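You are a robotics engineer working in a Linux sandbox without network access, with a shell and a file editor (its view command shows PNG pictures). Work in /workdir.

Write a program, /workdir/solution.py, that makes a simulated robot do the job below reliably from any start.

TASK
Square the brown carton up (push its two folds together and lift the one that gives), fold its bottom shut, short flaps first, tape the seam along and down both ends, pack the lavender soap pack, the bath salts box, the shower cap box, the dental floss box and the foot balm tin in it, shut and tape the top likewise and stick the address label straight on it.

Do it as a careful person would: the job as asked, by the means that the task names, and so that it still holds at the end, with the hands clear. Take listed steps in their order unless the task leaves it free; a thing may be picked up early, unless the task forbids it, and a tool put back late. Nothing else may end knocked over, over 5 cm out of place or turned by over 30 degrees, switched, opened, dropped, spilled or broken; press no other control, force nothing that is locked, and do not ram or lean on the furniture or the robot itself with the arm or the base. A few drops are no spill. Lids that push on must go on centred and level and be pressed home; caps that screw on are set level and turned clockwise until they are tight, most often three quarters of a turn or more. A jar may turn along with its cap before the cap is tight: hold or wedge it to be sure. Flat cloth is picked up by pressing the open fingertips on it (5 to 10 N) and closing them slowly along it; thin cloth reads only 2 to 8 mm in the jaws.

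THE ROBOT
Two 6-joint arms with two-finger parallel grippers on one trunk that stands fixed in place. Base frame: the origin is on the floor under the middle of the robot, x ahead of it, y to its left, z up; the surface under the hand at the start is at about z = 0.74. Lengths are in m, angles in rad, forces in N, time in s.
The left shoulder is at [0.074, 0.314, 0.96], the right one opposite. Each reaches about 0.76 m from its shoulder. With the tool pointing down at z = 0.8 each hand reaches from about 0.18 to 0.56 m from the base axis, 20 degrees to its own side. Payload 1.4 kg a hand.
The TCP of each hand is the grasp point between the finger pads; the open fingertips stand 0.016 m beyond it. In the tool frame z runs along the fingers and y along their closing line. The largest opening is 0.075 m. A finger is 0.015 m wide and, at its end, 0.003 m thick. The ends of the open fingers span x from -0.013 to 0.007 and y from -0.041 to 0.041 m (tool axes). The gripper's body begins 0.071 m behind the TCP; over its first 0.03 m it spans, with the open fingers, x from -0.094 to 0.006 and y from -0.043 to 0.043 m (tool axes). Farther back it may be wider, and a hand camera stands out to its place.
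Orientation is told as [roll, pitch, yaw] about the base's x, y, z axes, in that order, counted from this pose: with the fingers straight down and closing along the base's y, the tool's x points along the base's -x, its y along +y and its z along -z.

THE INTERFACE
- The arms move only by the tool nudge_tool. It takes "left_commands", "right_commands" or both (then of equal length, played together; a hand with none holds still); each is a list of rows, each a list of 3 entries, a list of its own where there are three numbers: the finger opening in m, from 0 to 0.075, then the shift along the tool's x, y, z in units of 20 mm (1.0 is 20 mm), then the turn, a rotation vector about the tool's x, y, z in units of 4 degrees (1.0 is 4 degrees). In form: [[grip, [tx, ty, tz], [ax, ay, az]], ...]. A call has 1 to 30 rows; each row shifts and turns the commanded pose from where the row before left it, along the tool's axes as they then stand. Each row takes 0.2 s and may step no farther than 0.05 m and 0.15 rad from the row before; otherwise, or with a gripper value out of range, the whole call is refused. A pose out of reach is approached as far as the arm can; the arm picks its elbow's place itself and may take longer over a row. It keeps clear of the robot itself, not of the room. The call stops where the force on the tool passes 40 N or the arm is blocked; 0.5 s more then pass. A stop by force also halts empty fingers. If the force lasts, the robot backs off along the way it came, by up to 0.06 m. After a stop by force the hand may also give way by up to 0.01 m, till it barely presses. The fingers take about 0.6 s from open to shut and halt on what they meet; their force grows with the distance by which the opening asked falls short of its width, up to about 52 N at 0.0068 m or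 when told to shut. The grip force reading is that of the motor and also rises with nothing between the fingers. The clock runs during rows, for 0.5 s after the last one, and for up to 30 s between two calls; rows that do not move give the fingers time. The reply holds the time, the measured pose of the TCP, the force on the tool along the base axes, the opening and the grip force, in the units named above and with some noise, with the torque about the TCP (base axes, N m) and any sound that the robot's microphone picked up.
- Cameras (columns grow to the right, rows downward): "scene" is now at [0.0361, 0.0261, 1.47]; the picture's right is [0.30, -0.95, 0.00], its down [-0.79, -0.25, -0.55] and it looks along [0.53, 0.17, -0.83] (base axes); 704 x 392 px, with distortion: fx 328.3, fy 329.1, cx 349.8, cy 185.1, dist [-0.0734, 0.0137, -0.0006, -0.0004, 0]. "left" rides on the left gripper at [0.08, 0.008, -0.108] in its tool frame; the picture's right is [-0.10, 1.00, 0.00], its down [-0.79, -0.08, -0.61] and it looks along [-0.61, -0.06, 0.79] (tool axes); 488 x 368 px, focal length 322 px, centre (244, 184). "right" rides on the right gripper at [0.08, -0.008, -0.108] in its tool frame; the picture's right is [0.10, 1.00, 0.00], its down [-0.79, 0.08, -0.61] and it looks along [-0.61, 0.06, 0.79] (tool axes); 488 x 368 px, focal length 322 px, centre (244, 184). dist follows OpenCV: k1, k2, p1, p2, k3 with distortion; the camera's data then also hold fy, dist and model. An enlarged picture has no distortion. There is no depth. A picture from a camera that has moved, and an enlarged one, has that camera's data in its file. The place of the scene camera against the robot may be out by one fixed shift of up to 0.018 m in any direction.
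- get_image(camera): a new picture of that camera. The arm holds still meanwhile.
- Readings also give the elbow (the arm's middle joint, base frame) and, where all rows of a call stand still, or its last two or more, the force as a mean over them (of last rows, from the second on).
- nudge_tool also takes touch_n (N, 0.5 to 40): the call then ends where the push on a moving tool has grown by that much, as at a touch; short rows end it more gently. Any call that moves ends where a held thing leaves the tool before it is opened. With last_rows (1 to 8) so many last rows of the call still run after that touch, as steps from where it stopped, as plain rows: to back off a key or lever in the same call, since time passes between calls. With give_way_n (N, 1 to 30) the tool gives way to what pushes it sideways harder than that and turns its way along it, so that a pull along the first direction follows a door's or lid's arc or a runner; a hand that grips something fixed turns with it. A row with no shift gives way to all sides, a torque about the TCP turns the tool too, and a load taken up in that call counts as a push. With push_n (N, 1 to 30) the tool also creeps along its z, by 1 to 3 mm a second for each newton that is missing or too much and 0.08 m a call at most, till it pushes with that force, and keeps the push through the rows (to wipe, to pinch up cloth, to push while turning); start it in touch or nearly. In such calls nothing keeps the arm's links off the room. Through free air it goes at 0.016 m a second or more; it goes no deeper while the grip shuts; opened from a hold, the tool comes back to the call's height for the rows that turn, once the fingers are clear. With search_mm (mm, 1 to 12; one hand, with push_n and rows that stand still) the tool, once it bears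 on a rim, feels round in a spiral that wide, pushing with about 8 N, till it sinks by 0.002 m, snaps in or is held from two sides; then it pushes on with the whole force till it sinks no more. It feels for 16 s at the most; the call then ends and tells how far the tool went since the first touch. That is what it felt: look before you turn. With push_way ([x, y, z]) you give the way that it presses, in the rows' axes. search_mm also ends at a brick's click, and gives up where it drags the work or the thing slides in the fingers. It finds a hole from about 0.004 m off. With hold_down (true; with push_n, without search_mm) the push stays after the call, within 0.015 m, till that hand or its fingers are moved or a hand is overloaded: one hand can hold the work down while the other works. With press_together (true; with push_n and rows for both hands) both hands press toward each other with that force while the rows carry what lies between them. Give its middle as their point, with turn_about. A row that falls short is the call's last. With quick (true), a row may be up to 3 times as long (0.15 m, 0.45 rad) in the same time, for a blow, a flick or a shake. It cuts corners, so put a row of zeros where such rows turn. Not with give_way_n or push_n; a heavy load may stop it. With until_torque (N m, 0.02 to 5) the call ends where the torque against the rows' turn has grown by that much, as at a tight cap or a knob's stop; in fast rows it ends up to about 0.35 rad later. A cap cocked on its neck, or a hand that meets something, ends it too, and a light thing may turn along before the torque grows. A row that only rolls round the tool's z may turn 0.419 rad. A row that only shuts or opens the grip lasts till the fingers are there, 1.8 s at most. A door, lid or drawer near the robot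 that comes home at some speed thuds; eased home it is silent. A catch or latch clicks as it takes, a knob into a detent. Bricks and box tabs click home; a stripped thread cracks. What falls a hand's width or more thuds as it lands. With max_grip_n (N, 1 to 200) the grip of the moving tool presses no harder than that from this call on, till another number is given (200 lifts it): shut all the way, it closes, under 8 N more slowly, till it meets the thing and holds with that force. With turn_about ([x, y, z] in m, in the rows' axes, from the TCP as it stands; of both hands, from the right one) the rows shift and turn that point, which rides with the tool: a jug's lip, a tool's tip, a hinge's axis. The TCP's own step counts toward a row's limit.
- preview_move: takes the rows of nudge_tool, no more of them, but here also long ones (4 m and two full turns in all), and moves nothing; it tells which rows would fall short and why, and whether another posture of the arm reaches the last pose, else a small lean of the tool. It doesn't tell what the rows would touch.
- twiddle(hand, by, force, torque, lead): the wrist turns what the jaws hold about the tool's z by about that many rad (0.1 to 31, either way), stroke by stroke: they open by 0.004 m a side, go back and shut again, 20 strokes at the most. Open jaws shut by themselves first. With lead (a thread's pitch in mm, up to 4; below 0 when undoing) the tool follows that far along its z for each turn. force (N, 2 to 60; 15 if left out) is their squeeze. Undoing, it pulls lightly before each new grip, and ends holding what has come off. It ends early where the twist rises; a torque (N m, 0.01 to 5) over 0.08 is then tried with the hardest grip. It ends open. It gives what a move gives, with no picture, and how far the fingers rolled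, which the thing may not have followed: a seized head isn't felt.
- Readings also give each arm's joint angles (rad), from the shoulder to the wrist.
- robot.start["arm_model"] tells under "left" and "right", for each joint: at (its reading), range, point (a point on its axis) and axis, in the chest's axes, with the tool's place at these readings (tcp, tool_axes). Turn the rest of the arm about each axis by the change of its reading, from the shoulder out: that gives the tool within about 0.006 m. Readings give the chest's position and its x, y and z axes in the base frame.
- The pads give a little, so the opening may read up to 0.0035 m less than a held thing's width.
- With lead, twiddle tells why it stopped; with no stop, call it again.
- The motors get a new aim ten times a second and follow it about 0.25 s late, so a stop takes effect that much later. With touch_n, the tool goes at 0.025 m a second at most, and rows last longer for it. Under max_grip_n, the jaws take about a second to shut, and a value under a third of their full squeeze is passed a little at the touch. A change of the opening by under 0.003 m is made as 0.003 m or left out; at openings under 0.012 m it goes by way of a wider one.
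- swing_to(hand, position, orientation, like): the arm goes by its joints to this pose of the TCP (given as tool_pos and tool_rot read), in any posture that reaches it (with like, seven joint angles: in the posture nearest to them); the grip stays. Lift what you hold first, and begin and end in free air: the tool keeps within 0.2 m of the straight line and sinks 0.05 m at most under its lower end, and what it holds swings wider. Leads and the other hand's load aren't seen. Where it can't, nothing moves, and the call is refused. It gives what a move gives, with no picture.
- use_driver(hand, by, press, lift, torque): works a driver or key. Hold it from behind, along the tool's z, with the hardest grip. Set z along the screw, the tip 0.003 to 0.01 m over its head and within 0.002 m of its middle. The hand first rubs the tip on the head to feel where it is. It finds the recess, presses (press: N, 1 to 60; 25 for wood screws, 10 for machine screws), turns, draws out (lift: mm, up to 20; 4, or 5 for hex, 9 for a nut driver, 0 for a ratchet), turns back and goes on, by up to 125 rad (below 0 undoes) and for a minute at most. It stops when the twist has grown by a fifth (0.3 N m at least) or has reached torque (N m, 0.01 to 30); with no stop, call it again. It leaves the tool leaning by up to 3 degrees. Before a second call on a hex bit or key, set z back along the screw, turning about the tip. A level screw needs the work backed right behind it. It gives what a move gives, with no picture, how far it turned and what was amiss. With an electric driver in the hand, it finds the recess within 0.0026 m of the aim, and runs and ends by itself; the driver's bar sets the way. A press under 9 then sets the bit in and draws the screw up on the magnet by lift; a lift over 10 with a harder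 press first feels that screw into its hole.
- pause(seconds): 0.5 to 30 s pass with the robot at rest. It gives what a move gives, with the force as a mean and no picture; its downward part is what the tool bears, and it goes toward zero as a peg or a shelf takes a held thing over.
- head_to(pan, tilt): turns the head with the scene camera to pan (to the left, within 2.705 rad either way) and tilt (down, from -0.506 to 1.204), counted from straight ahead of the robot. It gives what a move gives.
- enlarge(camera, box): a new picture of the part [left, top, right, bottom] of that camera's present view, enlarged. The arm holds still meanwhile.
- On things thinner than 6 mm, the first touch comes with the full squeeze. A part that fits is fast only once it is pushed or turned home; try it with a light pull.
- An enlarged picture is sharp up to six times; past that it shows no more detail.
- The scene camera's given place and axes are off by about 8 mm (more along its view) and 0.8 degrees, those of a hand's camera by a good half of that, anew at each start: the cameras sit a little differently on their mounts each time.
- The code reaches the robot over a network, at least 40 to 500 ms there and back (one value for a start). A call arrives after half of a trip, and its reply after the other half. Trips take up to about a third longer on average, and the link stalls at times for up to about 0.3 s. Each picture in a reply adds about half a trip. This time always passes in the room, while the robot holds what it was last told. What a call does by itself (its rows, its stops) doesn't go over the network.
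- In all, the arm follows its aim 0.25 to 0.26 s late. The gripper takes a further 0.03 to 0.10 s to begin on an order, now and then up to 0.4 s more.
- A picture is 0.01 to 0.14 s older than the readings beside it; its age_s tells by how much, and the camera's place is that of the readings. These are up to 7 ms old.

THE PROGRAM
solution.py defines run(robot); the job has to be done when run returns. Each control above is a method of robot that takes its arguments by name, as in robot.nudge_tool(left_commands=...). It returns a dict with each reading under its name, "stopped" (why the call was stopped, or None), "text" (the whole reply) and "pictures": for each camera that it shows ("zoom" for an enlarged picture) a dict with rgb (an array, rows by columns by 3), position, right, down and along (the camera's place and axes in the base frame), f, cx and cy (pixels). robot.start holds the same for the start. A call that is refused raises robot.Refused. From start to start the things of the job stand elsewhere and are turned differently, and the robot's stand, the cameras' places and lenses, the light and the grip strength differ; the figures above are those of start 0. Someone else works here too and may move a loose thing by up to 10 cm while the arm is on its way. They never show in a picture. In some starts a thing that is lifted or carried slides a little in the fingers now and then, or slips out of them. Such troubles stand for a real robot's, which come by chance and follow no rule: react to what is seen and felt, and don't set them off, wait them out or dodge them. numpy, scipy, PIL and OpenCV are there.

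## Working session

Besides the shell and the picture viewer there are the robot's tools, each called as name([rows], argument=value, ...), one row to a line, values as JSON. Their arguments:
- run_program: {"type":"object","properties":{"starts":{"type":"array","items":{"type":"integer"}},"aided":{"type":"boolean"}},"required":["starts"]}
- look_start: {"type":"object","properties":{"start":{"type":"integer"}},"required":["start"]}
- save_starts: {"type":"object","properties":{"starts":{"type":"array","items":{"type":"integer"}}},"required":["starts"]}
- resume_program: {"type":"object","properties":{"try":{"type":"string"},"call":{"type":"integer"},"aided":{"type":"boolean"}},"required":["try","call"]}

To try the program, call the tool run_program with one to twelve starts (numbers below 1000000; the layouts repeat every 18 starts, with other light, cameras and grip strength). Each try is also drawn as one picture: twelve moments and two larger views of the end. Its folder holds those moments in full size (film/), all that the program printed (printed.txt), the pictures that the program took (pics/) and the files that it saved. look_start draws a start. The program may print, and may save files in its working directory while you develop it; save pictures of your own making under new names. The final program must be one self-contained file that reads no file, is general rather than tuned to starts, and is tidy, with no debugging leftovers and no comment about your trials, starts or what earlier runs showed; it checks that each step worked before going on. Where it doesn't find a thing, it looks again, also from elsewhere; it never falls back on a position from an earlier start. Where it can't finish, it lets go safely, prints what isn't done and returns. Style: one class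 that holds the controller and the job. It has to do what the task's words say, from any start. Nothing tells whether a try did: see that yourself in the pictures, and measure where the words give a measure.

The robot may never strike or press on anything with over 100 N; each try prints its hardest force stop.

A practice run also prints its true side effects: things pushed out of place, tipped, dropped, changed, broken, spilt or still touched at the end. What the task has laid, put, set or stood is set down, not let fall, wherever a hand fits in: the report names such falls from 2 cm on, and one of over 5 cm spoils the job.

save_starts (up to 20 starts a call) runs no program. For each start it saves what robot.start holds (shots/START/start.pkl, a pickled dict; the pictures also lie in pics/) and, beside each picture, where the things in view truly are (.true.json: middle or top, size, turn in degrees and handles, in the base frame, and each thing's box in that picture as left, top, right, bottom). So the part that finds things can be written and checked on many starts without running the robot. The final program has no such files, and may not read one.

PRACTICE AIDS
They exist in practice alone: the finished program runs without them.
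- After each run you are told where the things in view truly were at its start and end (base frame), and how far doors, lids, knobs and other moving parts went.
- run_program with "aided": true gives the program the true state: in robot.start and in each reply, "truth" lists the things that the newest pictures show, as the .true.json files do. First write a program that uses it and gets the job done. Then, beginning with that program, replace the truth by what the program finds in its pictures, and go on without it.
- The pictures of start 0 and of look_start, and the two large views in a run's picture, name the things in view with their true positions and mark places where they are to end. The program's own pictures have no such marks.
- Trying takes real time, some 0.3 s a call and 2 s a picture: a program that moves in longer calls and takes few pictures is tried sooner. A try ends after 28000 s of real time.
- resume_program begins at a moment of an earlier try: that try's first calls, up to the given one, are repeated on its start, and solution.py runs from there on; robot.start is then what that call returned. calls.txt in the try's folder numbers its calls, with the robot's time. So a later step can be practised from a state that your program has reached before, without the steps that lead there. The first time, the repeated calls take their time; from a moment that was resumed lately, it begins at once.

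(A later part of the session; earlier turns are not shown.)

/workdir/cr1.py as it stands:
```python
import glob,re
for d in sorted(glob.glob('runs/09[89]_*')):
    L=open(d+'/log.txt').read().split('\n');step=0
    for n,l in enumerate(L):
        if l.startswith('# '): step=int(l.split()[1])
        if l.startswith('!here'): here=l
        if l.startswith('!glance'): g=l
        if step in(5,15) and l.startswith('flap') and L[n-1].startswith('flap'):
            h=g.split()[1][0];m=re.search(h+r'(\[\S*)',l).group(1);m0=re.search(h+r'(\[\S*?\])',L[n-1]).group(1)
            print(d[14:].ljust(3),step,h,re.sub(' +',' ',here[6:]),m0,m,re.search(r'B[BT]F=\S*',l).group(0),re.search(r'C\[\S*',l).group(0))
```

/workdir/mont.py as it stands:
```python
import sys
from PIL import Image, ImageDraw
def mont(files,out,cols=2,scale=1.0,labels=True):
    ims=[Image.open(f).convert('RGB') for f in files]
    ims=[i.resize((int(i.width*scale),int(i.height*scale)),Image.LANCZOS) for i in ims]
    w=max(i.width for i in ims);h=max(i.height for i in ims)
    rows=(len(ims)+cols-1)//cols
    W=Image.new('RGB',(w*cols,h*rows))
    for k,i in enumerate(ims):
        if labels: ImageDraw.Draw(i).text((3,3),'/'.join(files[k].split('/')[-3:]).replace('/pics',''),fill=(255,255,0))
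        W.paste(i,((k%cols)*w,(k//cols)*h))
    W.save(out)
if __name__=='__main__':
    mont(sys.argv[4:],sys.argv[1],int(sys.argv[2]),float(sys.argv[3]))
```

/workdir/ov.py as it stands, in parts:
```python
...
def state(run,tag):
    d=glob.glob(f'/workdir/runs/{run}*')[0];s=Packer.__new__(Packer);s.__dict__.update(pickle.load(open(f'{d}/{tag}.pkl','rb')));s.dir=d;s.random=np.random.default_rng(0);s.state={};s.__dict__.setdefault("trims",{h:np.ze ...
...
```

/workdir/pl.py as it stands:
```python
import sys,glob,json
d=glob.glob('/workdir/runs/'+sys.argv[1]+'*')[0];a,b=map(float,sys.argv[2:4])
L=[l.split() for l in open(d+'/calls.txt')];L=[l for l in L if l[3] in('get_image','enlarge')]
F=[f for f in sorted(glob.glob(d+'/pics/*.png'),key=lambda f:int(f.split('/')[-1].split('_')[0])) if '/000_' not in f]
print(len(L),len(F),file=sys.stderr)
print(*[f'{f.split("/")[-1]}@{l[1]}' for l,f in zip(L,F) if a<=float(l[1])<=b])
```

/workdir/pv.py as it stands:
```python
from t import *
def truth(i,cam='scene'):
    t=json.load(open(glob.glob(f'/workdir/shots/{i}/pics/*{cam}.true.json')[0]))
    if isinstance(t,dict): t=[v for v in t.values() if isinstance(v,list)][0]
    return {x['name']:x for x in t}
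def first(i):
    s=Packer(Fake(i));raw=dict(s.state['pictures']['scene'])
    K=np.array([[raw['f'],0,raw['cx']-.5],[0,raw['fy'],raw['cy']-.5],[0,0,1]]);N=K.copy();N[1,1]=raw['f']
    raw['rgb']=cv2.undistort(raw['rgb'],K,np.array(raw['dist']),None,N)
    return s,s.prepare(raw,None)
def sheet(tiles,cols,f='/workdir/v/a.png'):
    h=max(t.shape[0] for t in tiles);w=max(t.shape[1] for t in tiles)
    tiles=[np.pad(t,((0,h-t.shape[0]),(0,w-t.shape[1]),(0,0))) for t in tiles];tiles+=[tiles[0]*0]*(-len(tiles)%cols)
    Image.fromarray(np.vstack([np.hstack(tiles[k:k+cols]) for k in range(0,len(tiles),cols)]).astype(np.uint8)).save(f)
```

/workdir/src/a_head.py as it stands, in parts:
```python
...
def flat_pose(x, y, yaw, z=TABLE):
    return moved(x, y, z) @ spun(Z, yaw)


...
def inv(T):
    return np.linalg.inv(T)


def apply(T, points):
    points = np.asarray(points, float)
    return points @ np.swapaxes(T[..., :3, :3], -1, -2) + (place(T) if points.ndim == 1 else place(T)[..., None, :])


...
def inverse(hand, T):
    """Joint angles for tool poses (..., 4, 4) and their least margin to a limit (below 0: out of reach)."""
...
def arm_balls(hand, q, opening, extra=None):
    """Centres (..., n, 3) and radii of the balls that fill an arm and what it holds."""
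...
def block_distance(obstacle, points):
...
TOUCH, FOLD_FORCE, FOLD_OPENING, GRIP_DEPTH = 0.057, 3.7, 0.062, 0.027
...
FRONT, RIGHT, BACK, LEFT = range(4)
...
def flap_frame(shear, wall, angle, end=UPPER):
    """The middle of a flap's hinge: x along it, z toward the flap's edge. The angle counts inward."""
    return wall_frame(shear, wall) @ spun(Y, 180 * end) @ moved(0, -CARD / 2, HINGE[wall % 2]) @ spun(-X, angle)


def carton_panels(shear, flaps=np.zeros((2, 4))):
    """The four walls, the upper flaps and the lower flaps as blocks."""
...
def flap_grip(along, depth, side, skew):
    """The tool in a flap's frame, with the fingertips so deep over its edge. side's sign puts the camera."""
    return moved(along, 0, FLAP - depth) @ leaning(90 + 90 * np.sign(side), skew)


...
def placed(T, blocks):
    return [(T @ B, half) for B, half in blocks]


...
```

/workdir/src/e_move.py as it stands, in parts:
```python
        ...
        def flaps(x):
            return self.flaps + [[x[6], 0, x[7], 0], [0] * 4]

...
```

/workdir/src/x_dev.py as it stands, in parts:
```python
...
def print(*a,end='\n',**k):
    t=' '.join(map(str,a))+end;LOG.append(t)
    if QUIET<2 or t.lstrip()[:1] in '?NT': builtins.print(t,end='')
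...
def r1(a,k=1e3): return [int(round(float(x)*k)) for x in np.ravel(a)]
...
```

```bash
cd /workdir && sed -i 's/if step in(5,15) and l.startswith(.flap.) and L\[n-1\].startswith(.flap.):/if l.startswith("flap"): k=max(j for j in range(n) if L[j][:4]!="MOVE")\n        if step in(14,15) and l.startswith("flap") and L[k].startswith("flap"):/; s/L\[n-1\]).group/L[k]).group/; s/re.search(r.B\[BT\]F=\\S\*.,l).group(0)/re.findall(r"[BF]TF=\\S*",l)/' cr1.py; python3 cr1.py; python3 pl.py 099_start8 1120 1148; grep -A9 '^# 15' runs/099_start14/log.txt | cut -c1-140; grep -n 'BTF=50' -B6 runs/099_start14/log.txt | cut -c1-140
```

```text
0   14 r [ 0.085 0.485 68.474 79.868] [5] [88,-81,97] [88,-32,55]F[0,-1,5]w2.5 ['FTF=80.1'] C[387,-3,792]y60t90
0   15 r [ -0.085 0.53 -43.833 79.677] [5] [85,76,95] [86,26,54]F[0,0,7]w2.5 ['BTF=79.2', 'FTF=44.6'] C[381,-68,792]y92t90
1   14 r [ 0.078 -0.638 -70. 74.137] [4] [82,-81,99] [81,-31,64]F[0,0,8]w2.7 ['FTF=74.8'] C[284,-102,792]y78t90
1   15 r [ -0.085 0.693 -49.615 79.347] [5] [85,77,96] [86,31,57]F[-1,1,7]w2.7 ['BTF=79.4', 'FTF=42.5'] C[304,-119,792]y93t90
3   14 l [ 0.085 -0.924 -23.808 76.846] [5] [88,-76,95] [89,-29,56]F[-1,-2,7]w2.7 ['FTF=76.6'] C[494,-51,792]y-99t90
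3   15 r [ 0.084 -1. -70. 74.762] [4] [-87,79,97] [-86,32,61]F[1,1,8]w2.7 ['BTF=76.2', 'FTF=39.8'] C[493,-52,792]y-99t90
13  14 r [ 0.085 0.948 63. 82. ] [-2] [89,-81,97] [87,-22,74]F[1,0,8]w2.9 ['BTF=-19.8', 'FTF=71.7'] C[374,-73,806]y58t95
13  15 r [ -0.085 0.714 -26. 72.119] [3] [88,79,97] [88,29,61]F[2,-2,8]w2.6 ['BTF=72.3', 'FTF=40.7'] C[309,-136,793]y89t90
14  14 l [ 0.085 -0.476 -26. 78.489] [3] [87,-78,101] [87,-24,58]F[1,3,8]w2.6 ['FTF=78.7'] C[417,-183,792]y-104t90
14  15 r [ 0.085 0.886 63. 76.66 ] [0] [-84,77,98] [-82,-1,102]F[-8,-5,13]w3.3 ['BTF=50.4', 'FTF=40.8'] C[481,-106,793]y-115t74
2   14 r [ 0.085 0.007 63. 82. ] [-2] [89,-81,96] [90,-33,53]F[-2,-1,10]w2.6 ['FTF=81.9'] C[315,47,792]y71t90
2   15 l [ 0.085 -0.644 -25.823 75.098] [4] [-84,76,94] [-86,23,56]F[-4,-6,9]w2.6 ['BTF=75.3', 'FTF=37.2'] C[329,-30,792]y77t90
4   14 r [ 0.085 -0.132 -20.803 74.704] [4] [88,-78,96] [92,-28,61]F[3,4,9]w2.5 ['FTF=74.8'] C[545,-60,792]y-31t90
4   15 l [-0.085 -0.978 63. 76.461] [-1] [84,77,101] [88,29,56]F[0,0,8]w2.7 ['BTF=76.3', 'FTF=40.7'] C[556,-31,792]y-27t90
5   14 r [ -0.085 0.483 -26. 73.423] [3] [-81,-75,93] [-83,-27,62]F[-2,4,7]w2.5 ['FTF=73.3'] C[429,-91,792]y-71t90
5   15 l [ 0.085 0.577 63. 75.638] [0] [-84,78,99] [-86,27,59]F[0,-1,7]w2.8 ['BTF=74.9', 'FTF=32.8'] C[518,-169,792]y178t90
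7   14 r [ -0.085 0.416 -25.873 73.099] [3] [-82,-77,96] [-85,-28,61]F[-2,3,7]w2.6 ['FTF=72.9'] C[395,-89,792]y-68t90
7   15 r [ 0.085 0.754 63. 75.772] [0] [-87,79,97] [-87,33,57]F[-1,1,7]w2.7 ['BTF=75.8', 'FTF=39'] C[452,-6,792]y-108t90
8   14 r [ 0.085 -0.79 -23.87 76.623] [5] [87,-78,95] [89,-26,59]F[3,4,9]w2.4 ['FTF=76.3'] C[527,40,792]y-18t90
8   15 r [ 0.085 0.81 63. 77.213] [0] [-86,78,99] [-87,-3,99]F[-4,-5,8]w3.2 ['BTF=50.9', 'FTF=39.9'] C[590,-50,795]y-112t75
594_right.png@1123.8 604_zoom.png@1147.0
# 15 folding the back flap of the top t=963 cpu=99
!here [-0.059  0.541 58.462 70.948] [-13]
!there [ 0.387 -0.061 70.721  0.085  0.621 63.    76.928] [1]
!drag 1 [8] left 0 [ 0.    1.   -0.57] [387, -61, 71] [0]
!survey [345, -163, 792] [78, 92] [40, 84, 1, 84, 90, 90, 90, 90] [66] front [420, -176, 792]
!glance left [-6, -1, 0] [66]
flap l[2,-46,90]F[0,0,0]w2.6 r[-272,42,208]F[0,0,-1]w23.7 C[419,-184,792]y-103t90 FTF=39.7 LTF=85.5 RTF=86.3 
!survey [388, -61, 792] [70, 90] [40, 84, 0, 84, 90, 90, 90, 90] [98] front [460, -87, 792]
seen l[406,293,207]F[0,0,-1]w23.7 r[-385,13,208]F[0,0,-1]w23.7 C[460,-96,792]y-111t90 FTF=40.5 RTF=86.3 
!here [ 0.085  0.886 63.    76.66 ] [0]
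291-MOVED brown carton [21, -10, 1, -4, -16] crease:1604
292-MOVED lavender soap pack [12, -3, 8, -5, 17] crease:1604
293-MOVED bath salts box [22, -6, 17, -5, 17] crease:1604
294-MOVED shower cap box [25, -1, 38, -5, 17] crease:1604
295-MOVED dental floss box [13, 2, 28, -4, 17] crease:1604
296-MOVED foot balm tin [19, 0, 33, -5, 17] crease:1604
297:flap l[406,293,207]F[0,0,-1]w23.7 r[-82,-1,102]F[-8,-5,13]w3.3 BTF=50.4 C[481,-106,793]y-115t74 FTF=40.8 RTF=86.7 144 144
```

```bash
cd /workdir && cat > cr2.py <<'EOF'
from ov import *
s=state('099_start8','s15');C=flat_pose(.497,-.024,70,.792);s.flaps[0]=(40,84,0,84)
P=placed(C,carton_panels(90.,s.flaps)[:8]);nm='front right back left FF RF BF LF'.split()
for ch in((.085,.81,63),(.085,-1,-26),(.09,1,75),(.09,-1,-50)):
  print(ch)
  for a in(30,40,50,55,60,65,70,77):
    T=C@flap_frame(90.,BACK,float(a))@flap_grip(ch[0],GRIP_DEPTH,*ch[1:]);q,m=inverse('right',T);c,r=arm_balls('right',q,.004)
    d=np.array([block_distance(b,c)-r for i,b in enumerate(P)]);d[6]=1
    print(' ',a,r1([m]),*[f'{nm[i]}:{d[i].min()*1e3:.0f}#{d[i].argmin()}' for i in range(8) if d[i].min()<.012],r1(apply(inv(C),c[17])))
EOF
python3 cr2.py; python3 mont.py v/a.png 2 1.3 runs/099_start8/pics/594_right.png runs/099_start8/pics/604_zoom.png
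```

```text
(0.085, 0.81, 63)
  30 [441] [-237, 58, 82]
  40 [354] [-237, 53, 78]
  50 [272] FF:5#47 [-237, 49, 74]
  55 [233] FF:-2#47 [-237, 47, 71]
  60 [195] FF:-1#47 [-237, 45, 69]
  65 [158] FF:-2#34 [-237, 43, 66]
  70 [122] FF:-1#34 LF:11#53 [-237, 42, 63]
  77 [75] front:4#26 left:5#26 FF:-3#44 LF:5#46 [-237, 41, 59]
(0.085, -1, -26)
  30 [-114] [-70, -24, 224]
  40 [-38] [-70, -52, 204]
  50 [-94] FF:8#28 [-70, -77, 179]
  55 [-228] FF:6#28 [-70, -88, 166]
  60 [-371] FF:7#28 [-70, -97, 151]
  65 [-531] FF:7#41 [-70, -105, 135]
  70 [-736] left:12#21 FF:6#41 LF:11#40 [-70, -112, 119]
  77 [-1029] left:6#32 LF:5#32 [-75, -109, 97]
(0.09, 1, 75)
  30 [362] [-236, 74, 55]
  40 [298] [-236, 73, 54]
  50 [238] [-236, 73, 54]
  55 [210] [-236, 72, 53]
  60 [184] [-236, 72, 53]
  65 [160] [-236, 72, 53]
  70 [138] LF:12#53 [-236, 72, 52]
  77 [112] left:7#48 LF:5#51 [-236, 72, 52]
(0.09, -1, -50)
  30 [-267] [-138, -20, 218]
  40 [-222] [-138, -48, 199]
  50 [-150] [-138, -72, 175]
  55 [-103] [-138, -82, 161]
  60 [-46] [-138, -91, 147]
  65 [21] [-138, -99, 132]
  70 [-18] left:12#39 LF:10#39 [-138, -105, 117]
  77 [-245] left:6#39 LF:4#39 [-138, -112, 94]
```

```bash
cd /workdir && ls -t m1*.py e_p*.py | head -5; cat m15.py | head -24; cat m17.py 2>/dev/null | head -30; tail -22 runs/101_start6/solution.py
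```

```text
m18.py
m17.py
e_probe2.py
m16.py
m15.py
from pv import *
import re
D=pickle.load(open(glob.glob('runs/100_start15/**/probe.pkl',recursive=True)[0],'rb'))
Q=[];kind=[]
for h,q,u,t in D:
    m=re.search(r'short by ([\d.]+) m',t);T=forward(h,q)
    if m: T=pose(unit(vec(.07,0,.05))*float(m.group(1)))@T
    q=inverse(h,T)[0];c,r=arm_balls(h,q,.05);Q.append((c*vec(1,SIDE[h],1),T,SIDE[h]));kind.append(bool(m))
c=np.array([a[0] for a in Q]);T=np.array([a[1] for a in Q]);sd=np.array([a[2] for a in Q]);b=np.array(kind)
old=block((-.2,-.41,.855),(.15,.41,.895));base=block((0,.25,.89),(.12,.35,1.01))
gp=block_distance(old,c)-r;gb=block_distance(base,c)-r;gs=ball_gap(c[:,14:],r[14:],c[:,:8],r[:8])
m=np.minimum(np.minimum(gp[:,4:].min(1),gb[:,4:].min(1)),gs)
builtins.print('boundary',r1(np.percentile(m[b],[0,10,25,50,75,90,97,100])),'free',r1(np.percentile(m[~b],[0,3,10,25])))
j=4+gp[:,4:].argmin(1);P=gp[:,4:].min(1)
for lo,hi in((4,10),(10,14),(14,17),(17,18),(18,20),(20,28),(28,54)):
    k=(j>=lo)&(j<hi)&(P<=m+.005);builtins.print(lo,hi,'stop',sorted(r1(P[k&b]))[::2],'free',sorted(r1(P[k&~b]))[:8])
k=(P>m+.005);builtins.print('base/self stop',sorted(r1(m[k&b])),'free',sorted(r1(m[k&~b]))[:12])
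for i in np.flatnonzero(b&(m>.04)): builtins.print(r1([m[i]]),j[i],r1(c[i,j[i]]),end=' | ')
import os;os.environ['OMP_NUM_THREADS']='1'
from pv import *
import re,collections
D=pickle.load(open(glob.glob('runs/101_start6/**/probe.pkl',recursive=True)[0],'rb'))
for t,n in collections.Counter(re.sub(r'-?\d+\.?\d*','#',t)[:110] for *_,t in D).most_common(5): builtins.print(n,t)
L,Rr,b=[],[],[]
for l,q,t in D:
    m=re.search(r'right hand would fall short: row 7 \(row 7.*?short by ([\d.]+) m',t)
    if 'short' in t and not m: continue
    L.append(l);Rr.append(inverse('right',moved(0,-float(m.group(1)) if m else 0,0)@forward('right',q))[0]);b.append(bool(m))
L,Rr,b=map(np.array,(L,Rr,b));g=ball_gap(*arm_balls('left',L,.05),*arm_balls('right',Rr,.05))
if b.any(): builtins.print(b.sum(),'boundary',r1(np.percentile(g[b],[0,10,50,90,97,100])),'free',r1(np.percentile(g[~b],[0,3,10])))
    return s
np.set_printoptions(precision=4,suppress=True,linewidth=170)
def r1(a,k=1e3): return [int(round(float(x)*k)) for x in np.ravel(a)]
def resume(robot):
    s=Packer.__new__(Packer);s.robot=robot;s.state=dict(robot.start);s.random=np.random.default_rng(0);s.dload();return s
def run(robot):
    s=Packer(robot);s.park(*HANDS);R=np.random.default_rng(1);out=[]
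    def row(A,B):
        d=inv(A)@B;return [.05,(d[:3,3]/.02).tolist(),(rotvec(d[:3,:3])/(4*DEG)).tolist()]
    def gap(a,b): return ball_gap(*arm_balls('left',a,.05),*arm_balls('right',b,.05))
    home={h:inverse(h,s.command[h])[0] for h in HANDS}
    while len(out)<520:
        P=vec(R.uniform(.34,.52),R.uniform(-.15,.1),R.uniform(.82,.95));T={h:pose(P+R.normal(size=3)*vec(.05,.03,.04)+Y*SIDE[h]*R.uniform(0,.1))@leaning(R.uniform(-180,180),R.uniform(0,65),R.uniform(-180,180)) for h in HANDS}
        q={h:inverse(h,T[h]) for h in HANDS};u=inverse('right',moved(0,-.11,0)@T['right'])
        if min(q['left'][1],q['right'][1],u[1])<.08 or not -.02<gap(q['left'][0],q['right'][0])<.06: continue
        W={'left':np.linspace(home['left'],q['left'][0],7),'right':np.linspace(home['right'],u[0],7)}
        if min(gap(a,b) for a,b in zip(W['left'],W['right']))<.07: continue
        way={h:[forward(h,x) for x in W[h]]+[T[h]] for h in HANDS}
        try: t=robot.preview_move(**{h+'_commands':[row(a,b) for a,b in zip(way[h],way[h][1:])] for h in HANDS})['text']
        except robot.Refused as e: t='refused '+str(e)
        out.append((q['left'][0],q['right'][0],t))
    pickle.dump(out,open('probe.pkl','wb'))
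```

```bash
cd /workdir && wc -l src/*.py && cat mk.sh && cat e.py
```

```text
   637 src/a_head.py
   285 src/b_motion.py
   175 src/c_finding.py
   218 src/c_vision.py
   243 src/d_square.py
    95 src/e_fold.py
   308 src/e_move.py
   213 src/f_tape.py
   111 src/g_pack.py
    85 src/h_label.py
    51 src/w_job.py
    85 src/x_dev.py
  2506 total
#!/bin/bash
# mk.sh e.py [run tag]  : with run+tag embeds that saved state and prints the call to resume from
cd /workdir; cat src/[a-w]_*.py src/x_dev.py "$1" > solution.py
if [ -n "$2" ]; then python3 - "$2" "$3" <<'PY'
import sys,glob,base64,pickle,re
d=glob.glob('/workdir/runs/'+sys.argv[1]+'*')[0];f=glob.glob(d+'/**/'+sys.argv[2]+'.pkl',recursive=True)[0];b=open(f,'rb').read()
open('/workdir/solution.py','a').write('\nSTATE=%r\n'%base64.b64encode(b))
c=pickle.loads(b)['_clock'];print(d,c,[l.strip()[:70] for l in open(d+'/calls.txt') if 'pause' in l and any(abs(float(x)-c)<.8 for x in re.findall(r'\d+\.\d+',l))])
PY
fi
python3 -m py_compile solution.py
TRIES=4;QUIET=2
def run(robot): s=go(robot)
```

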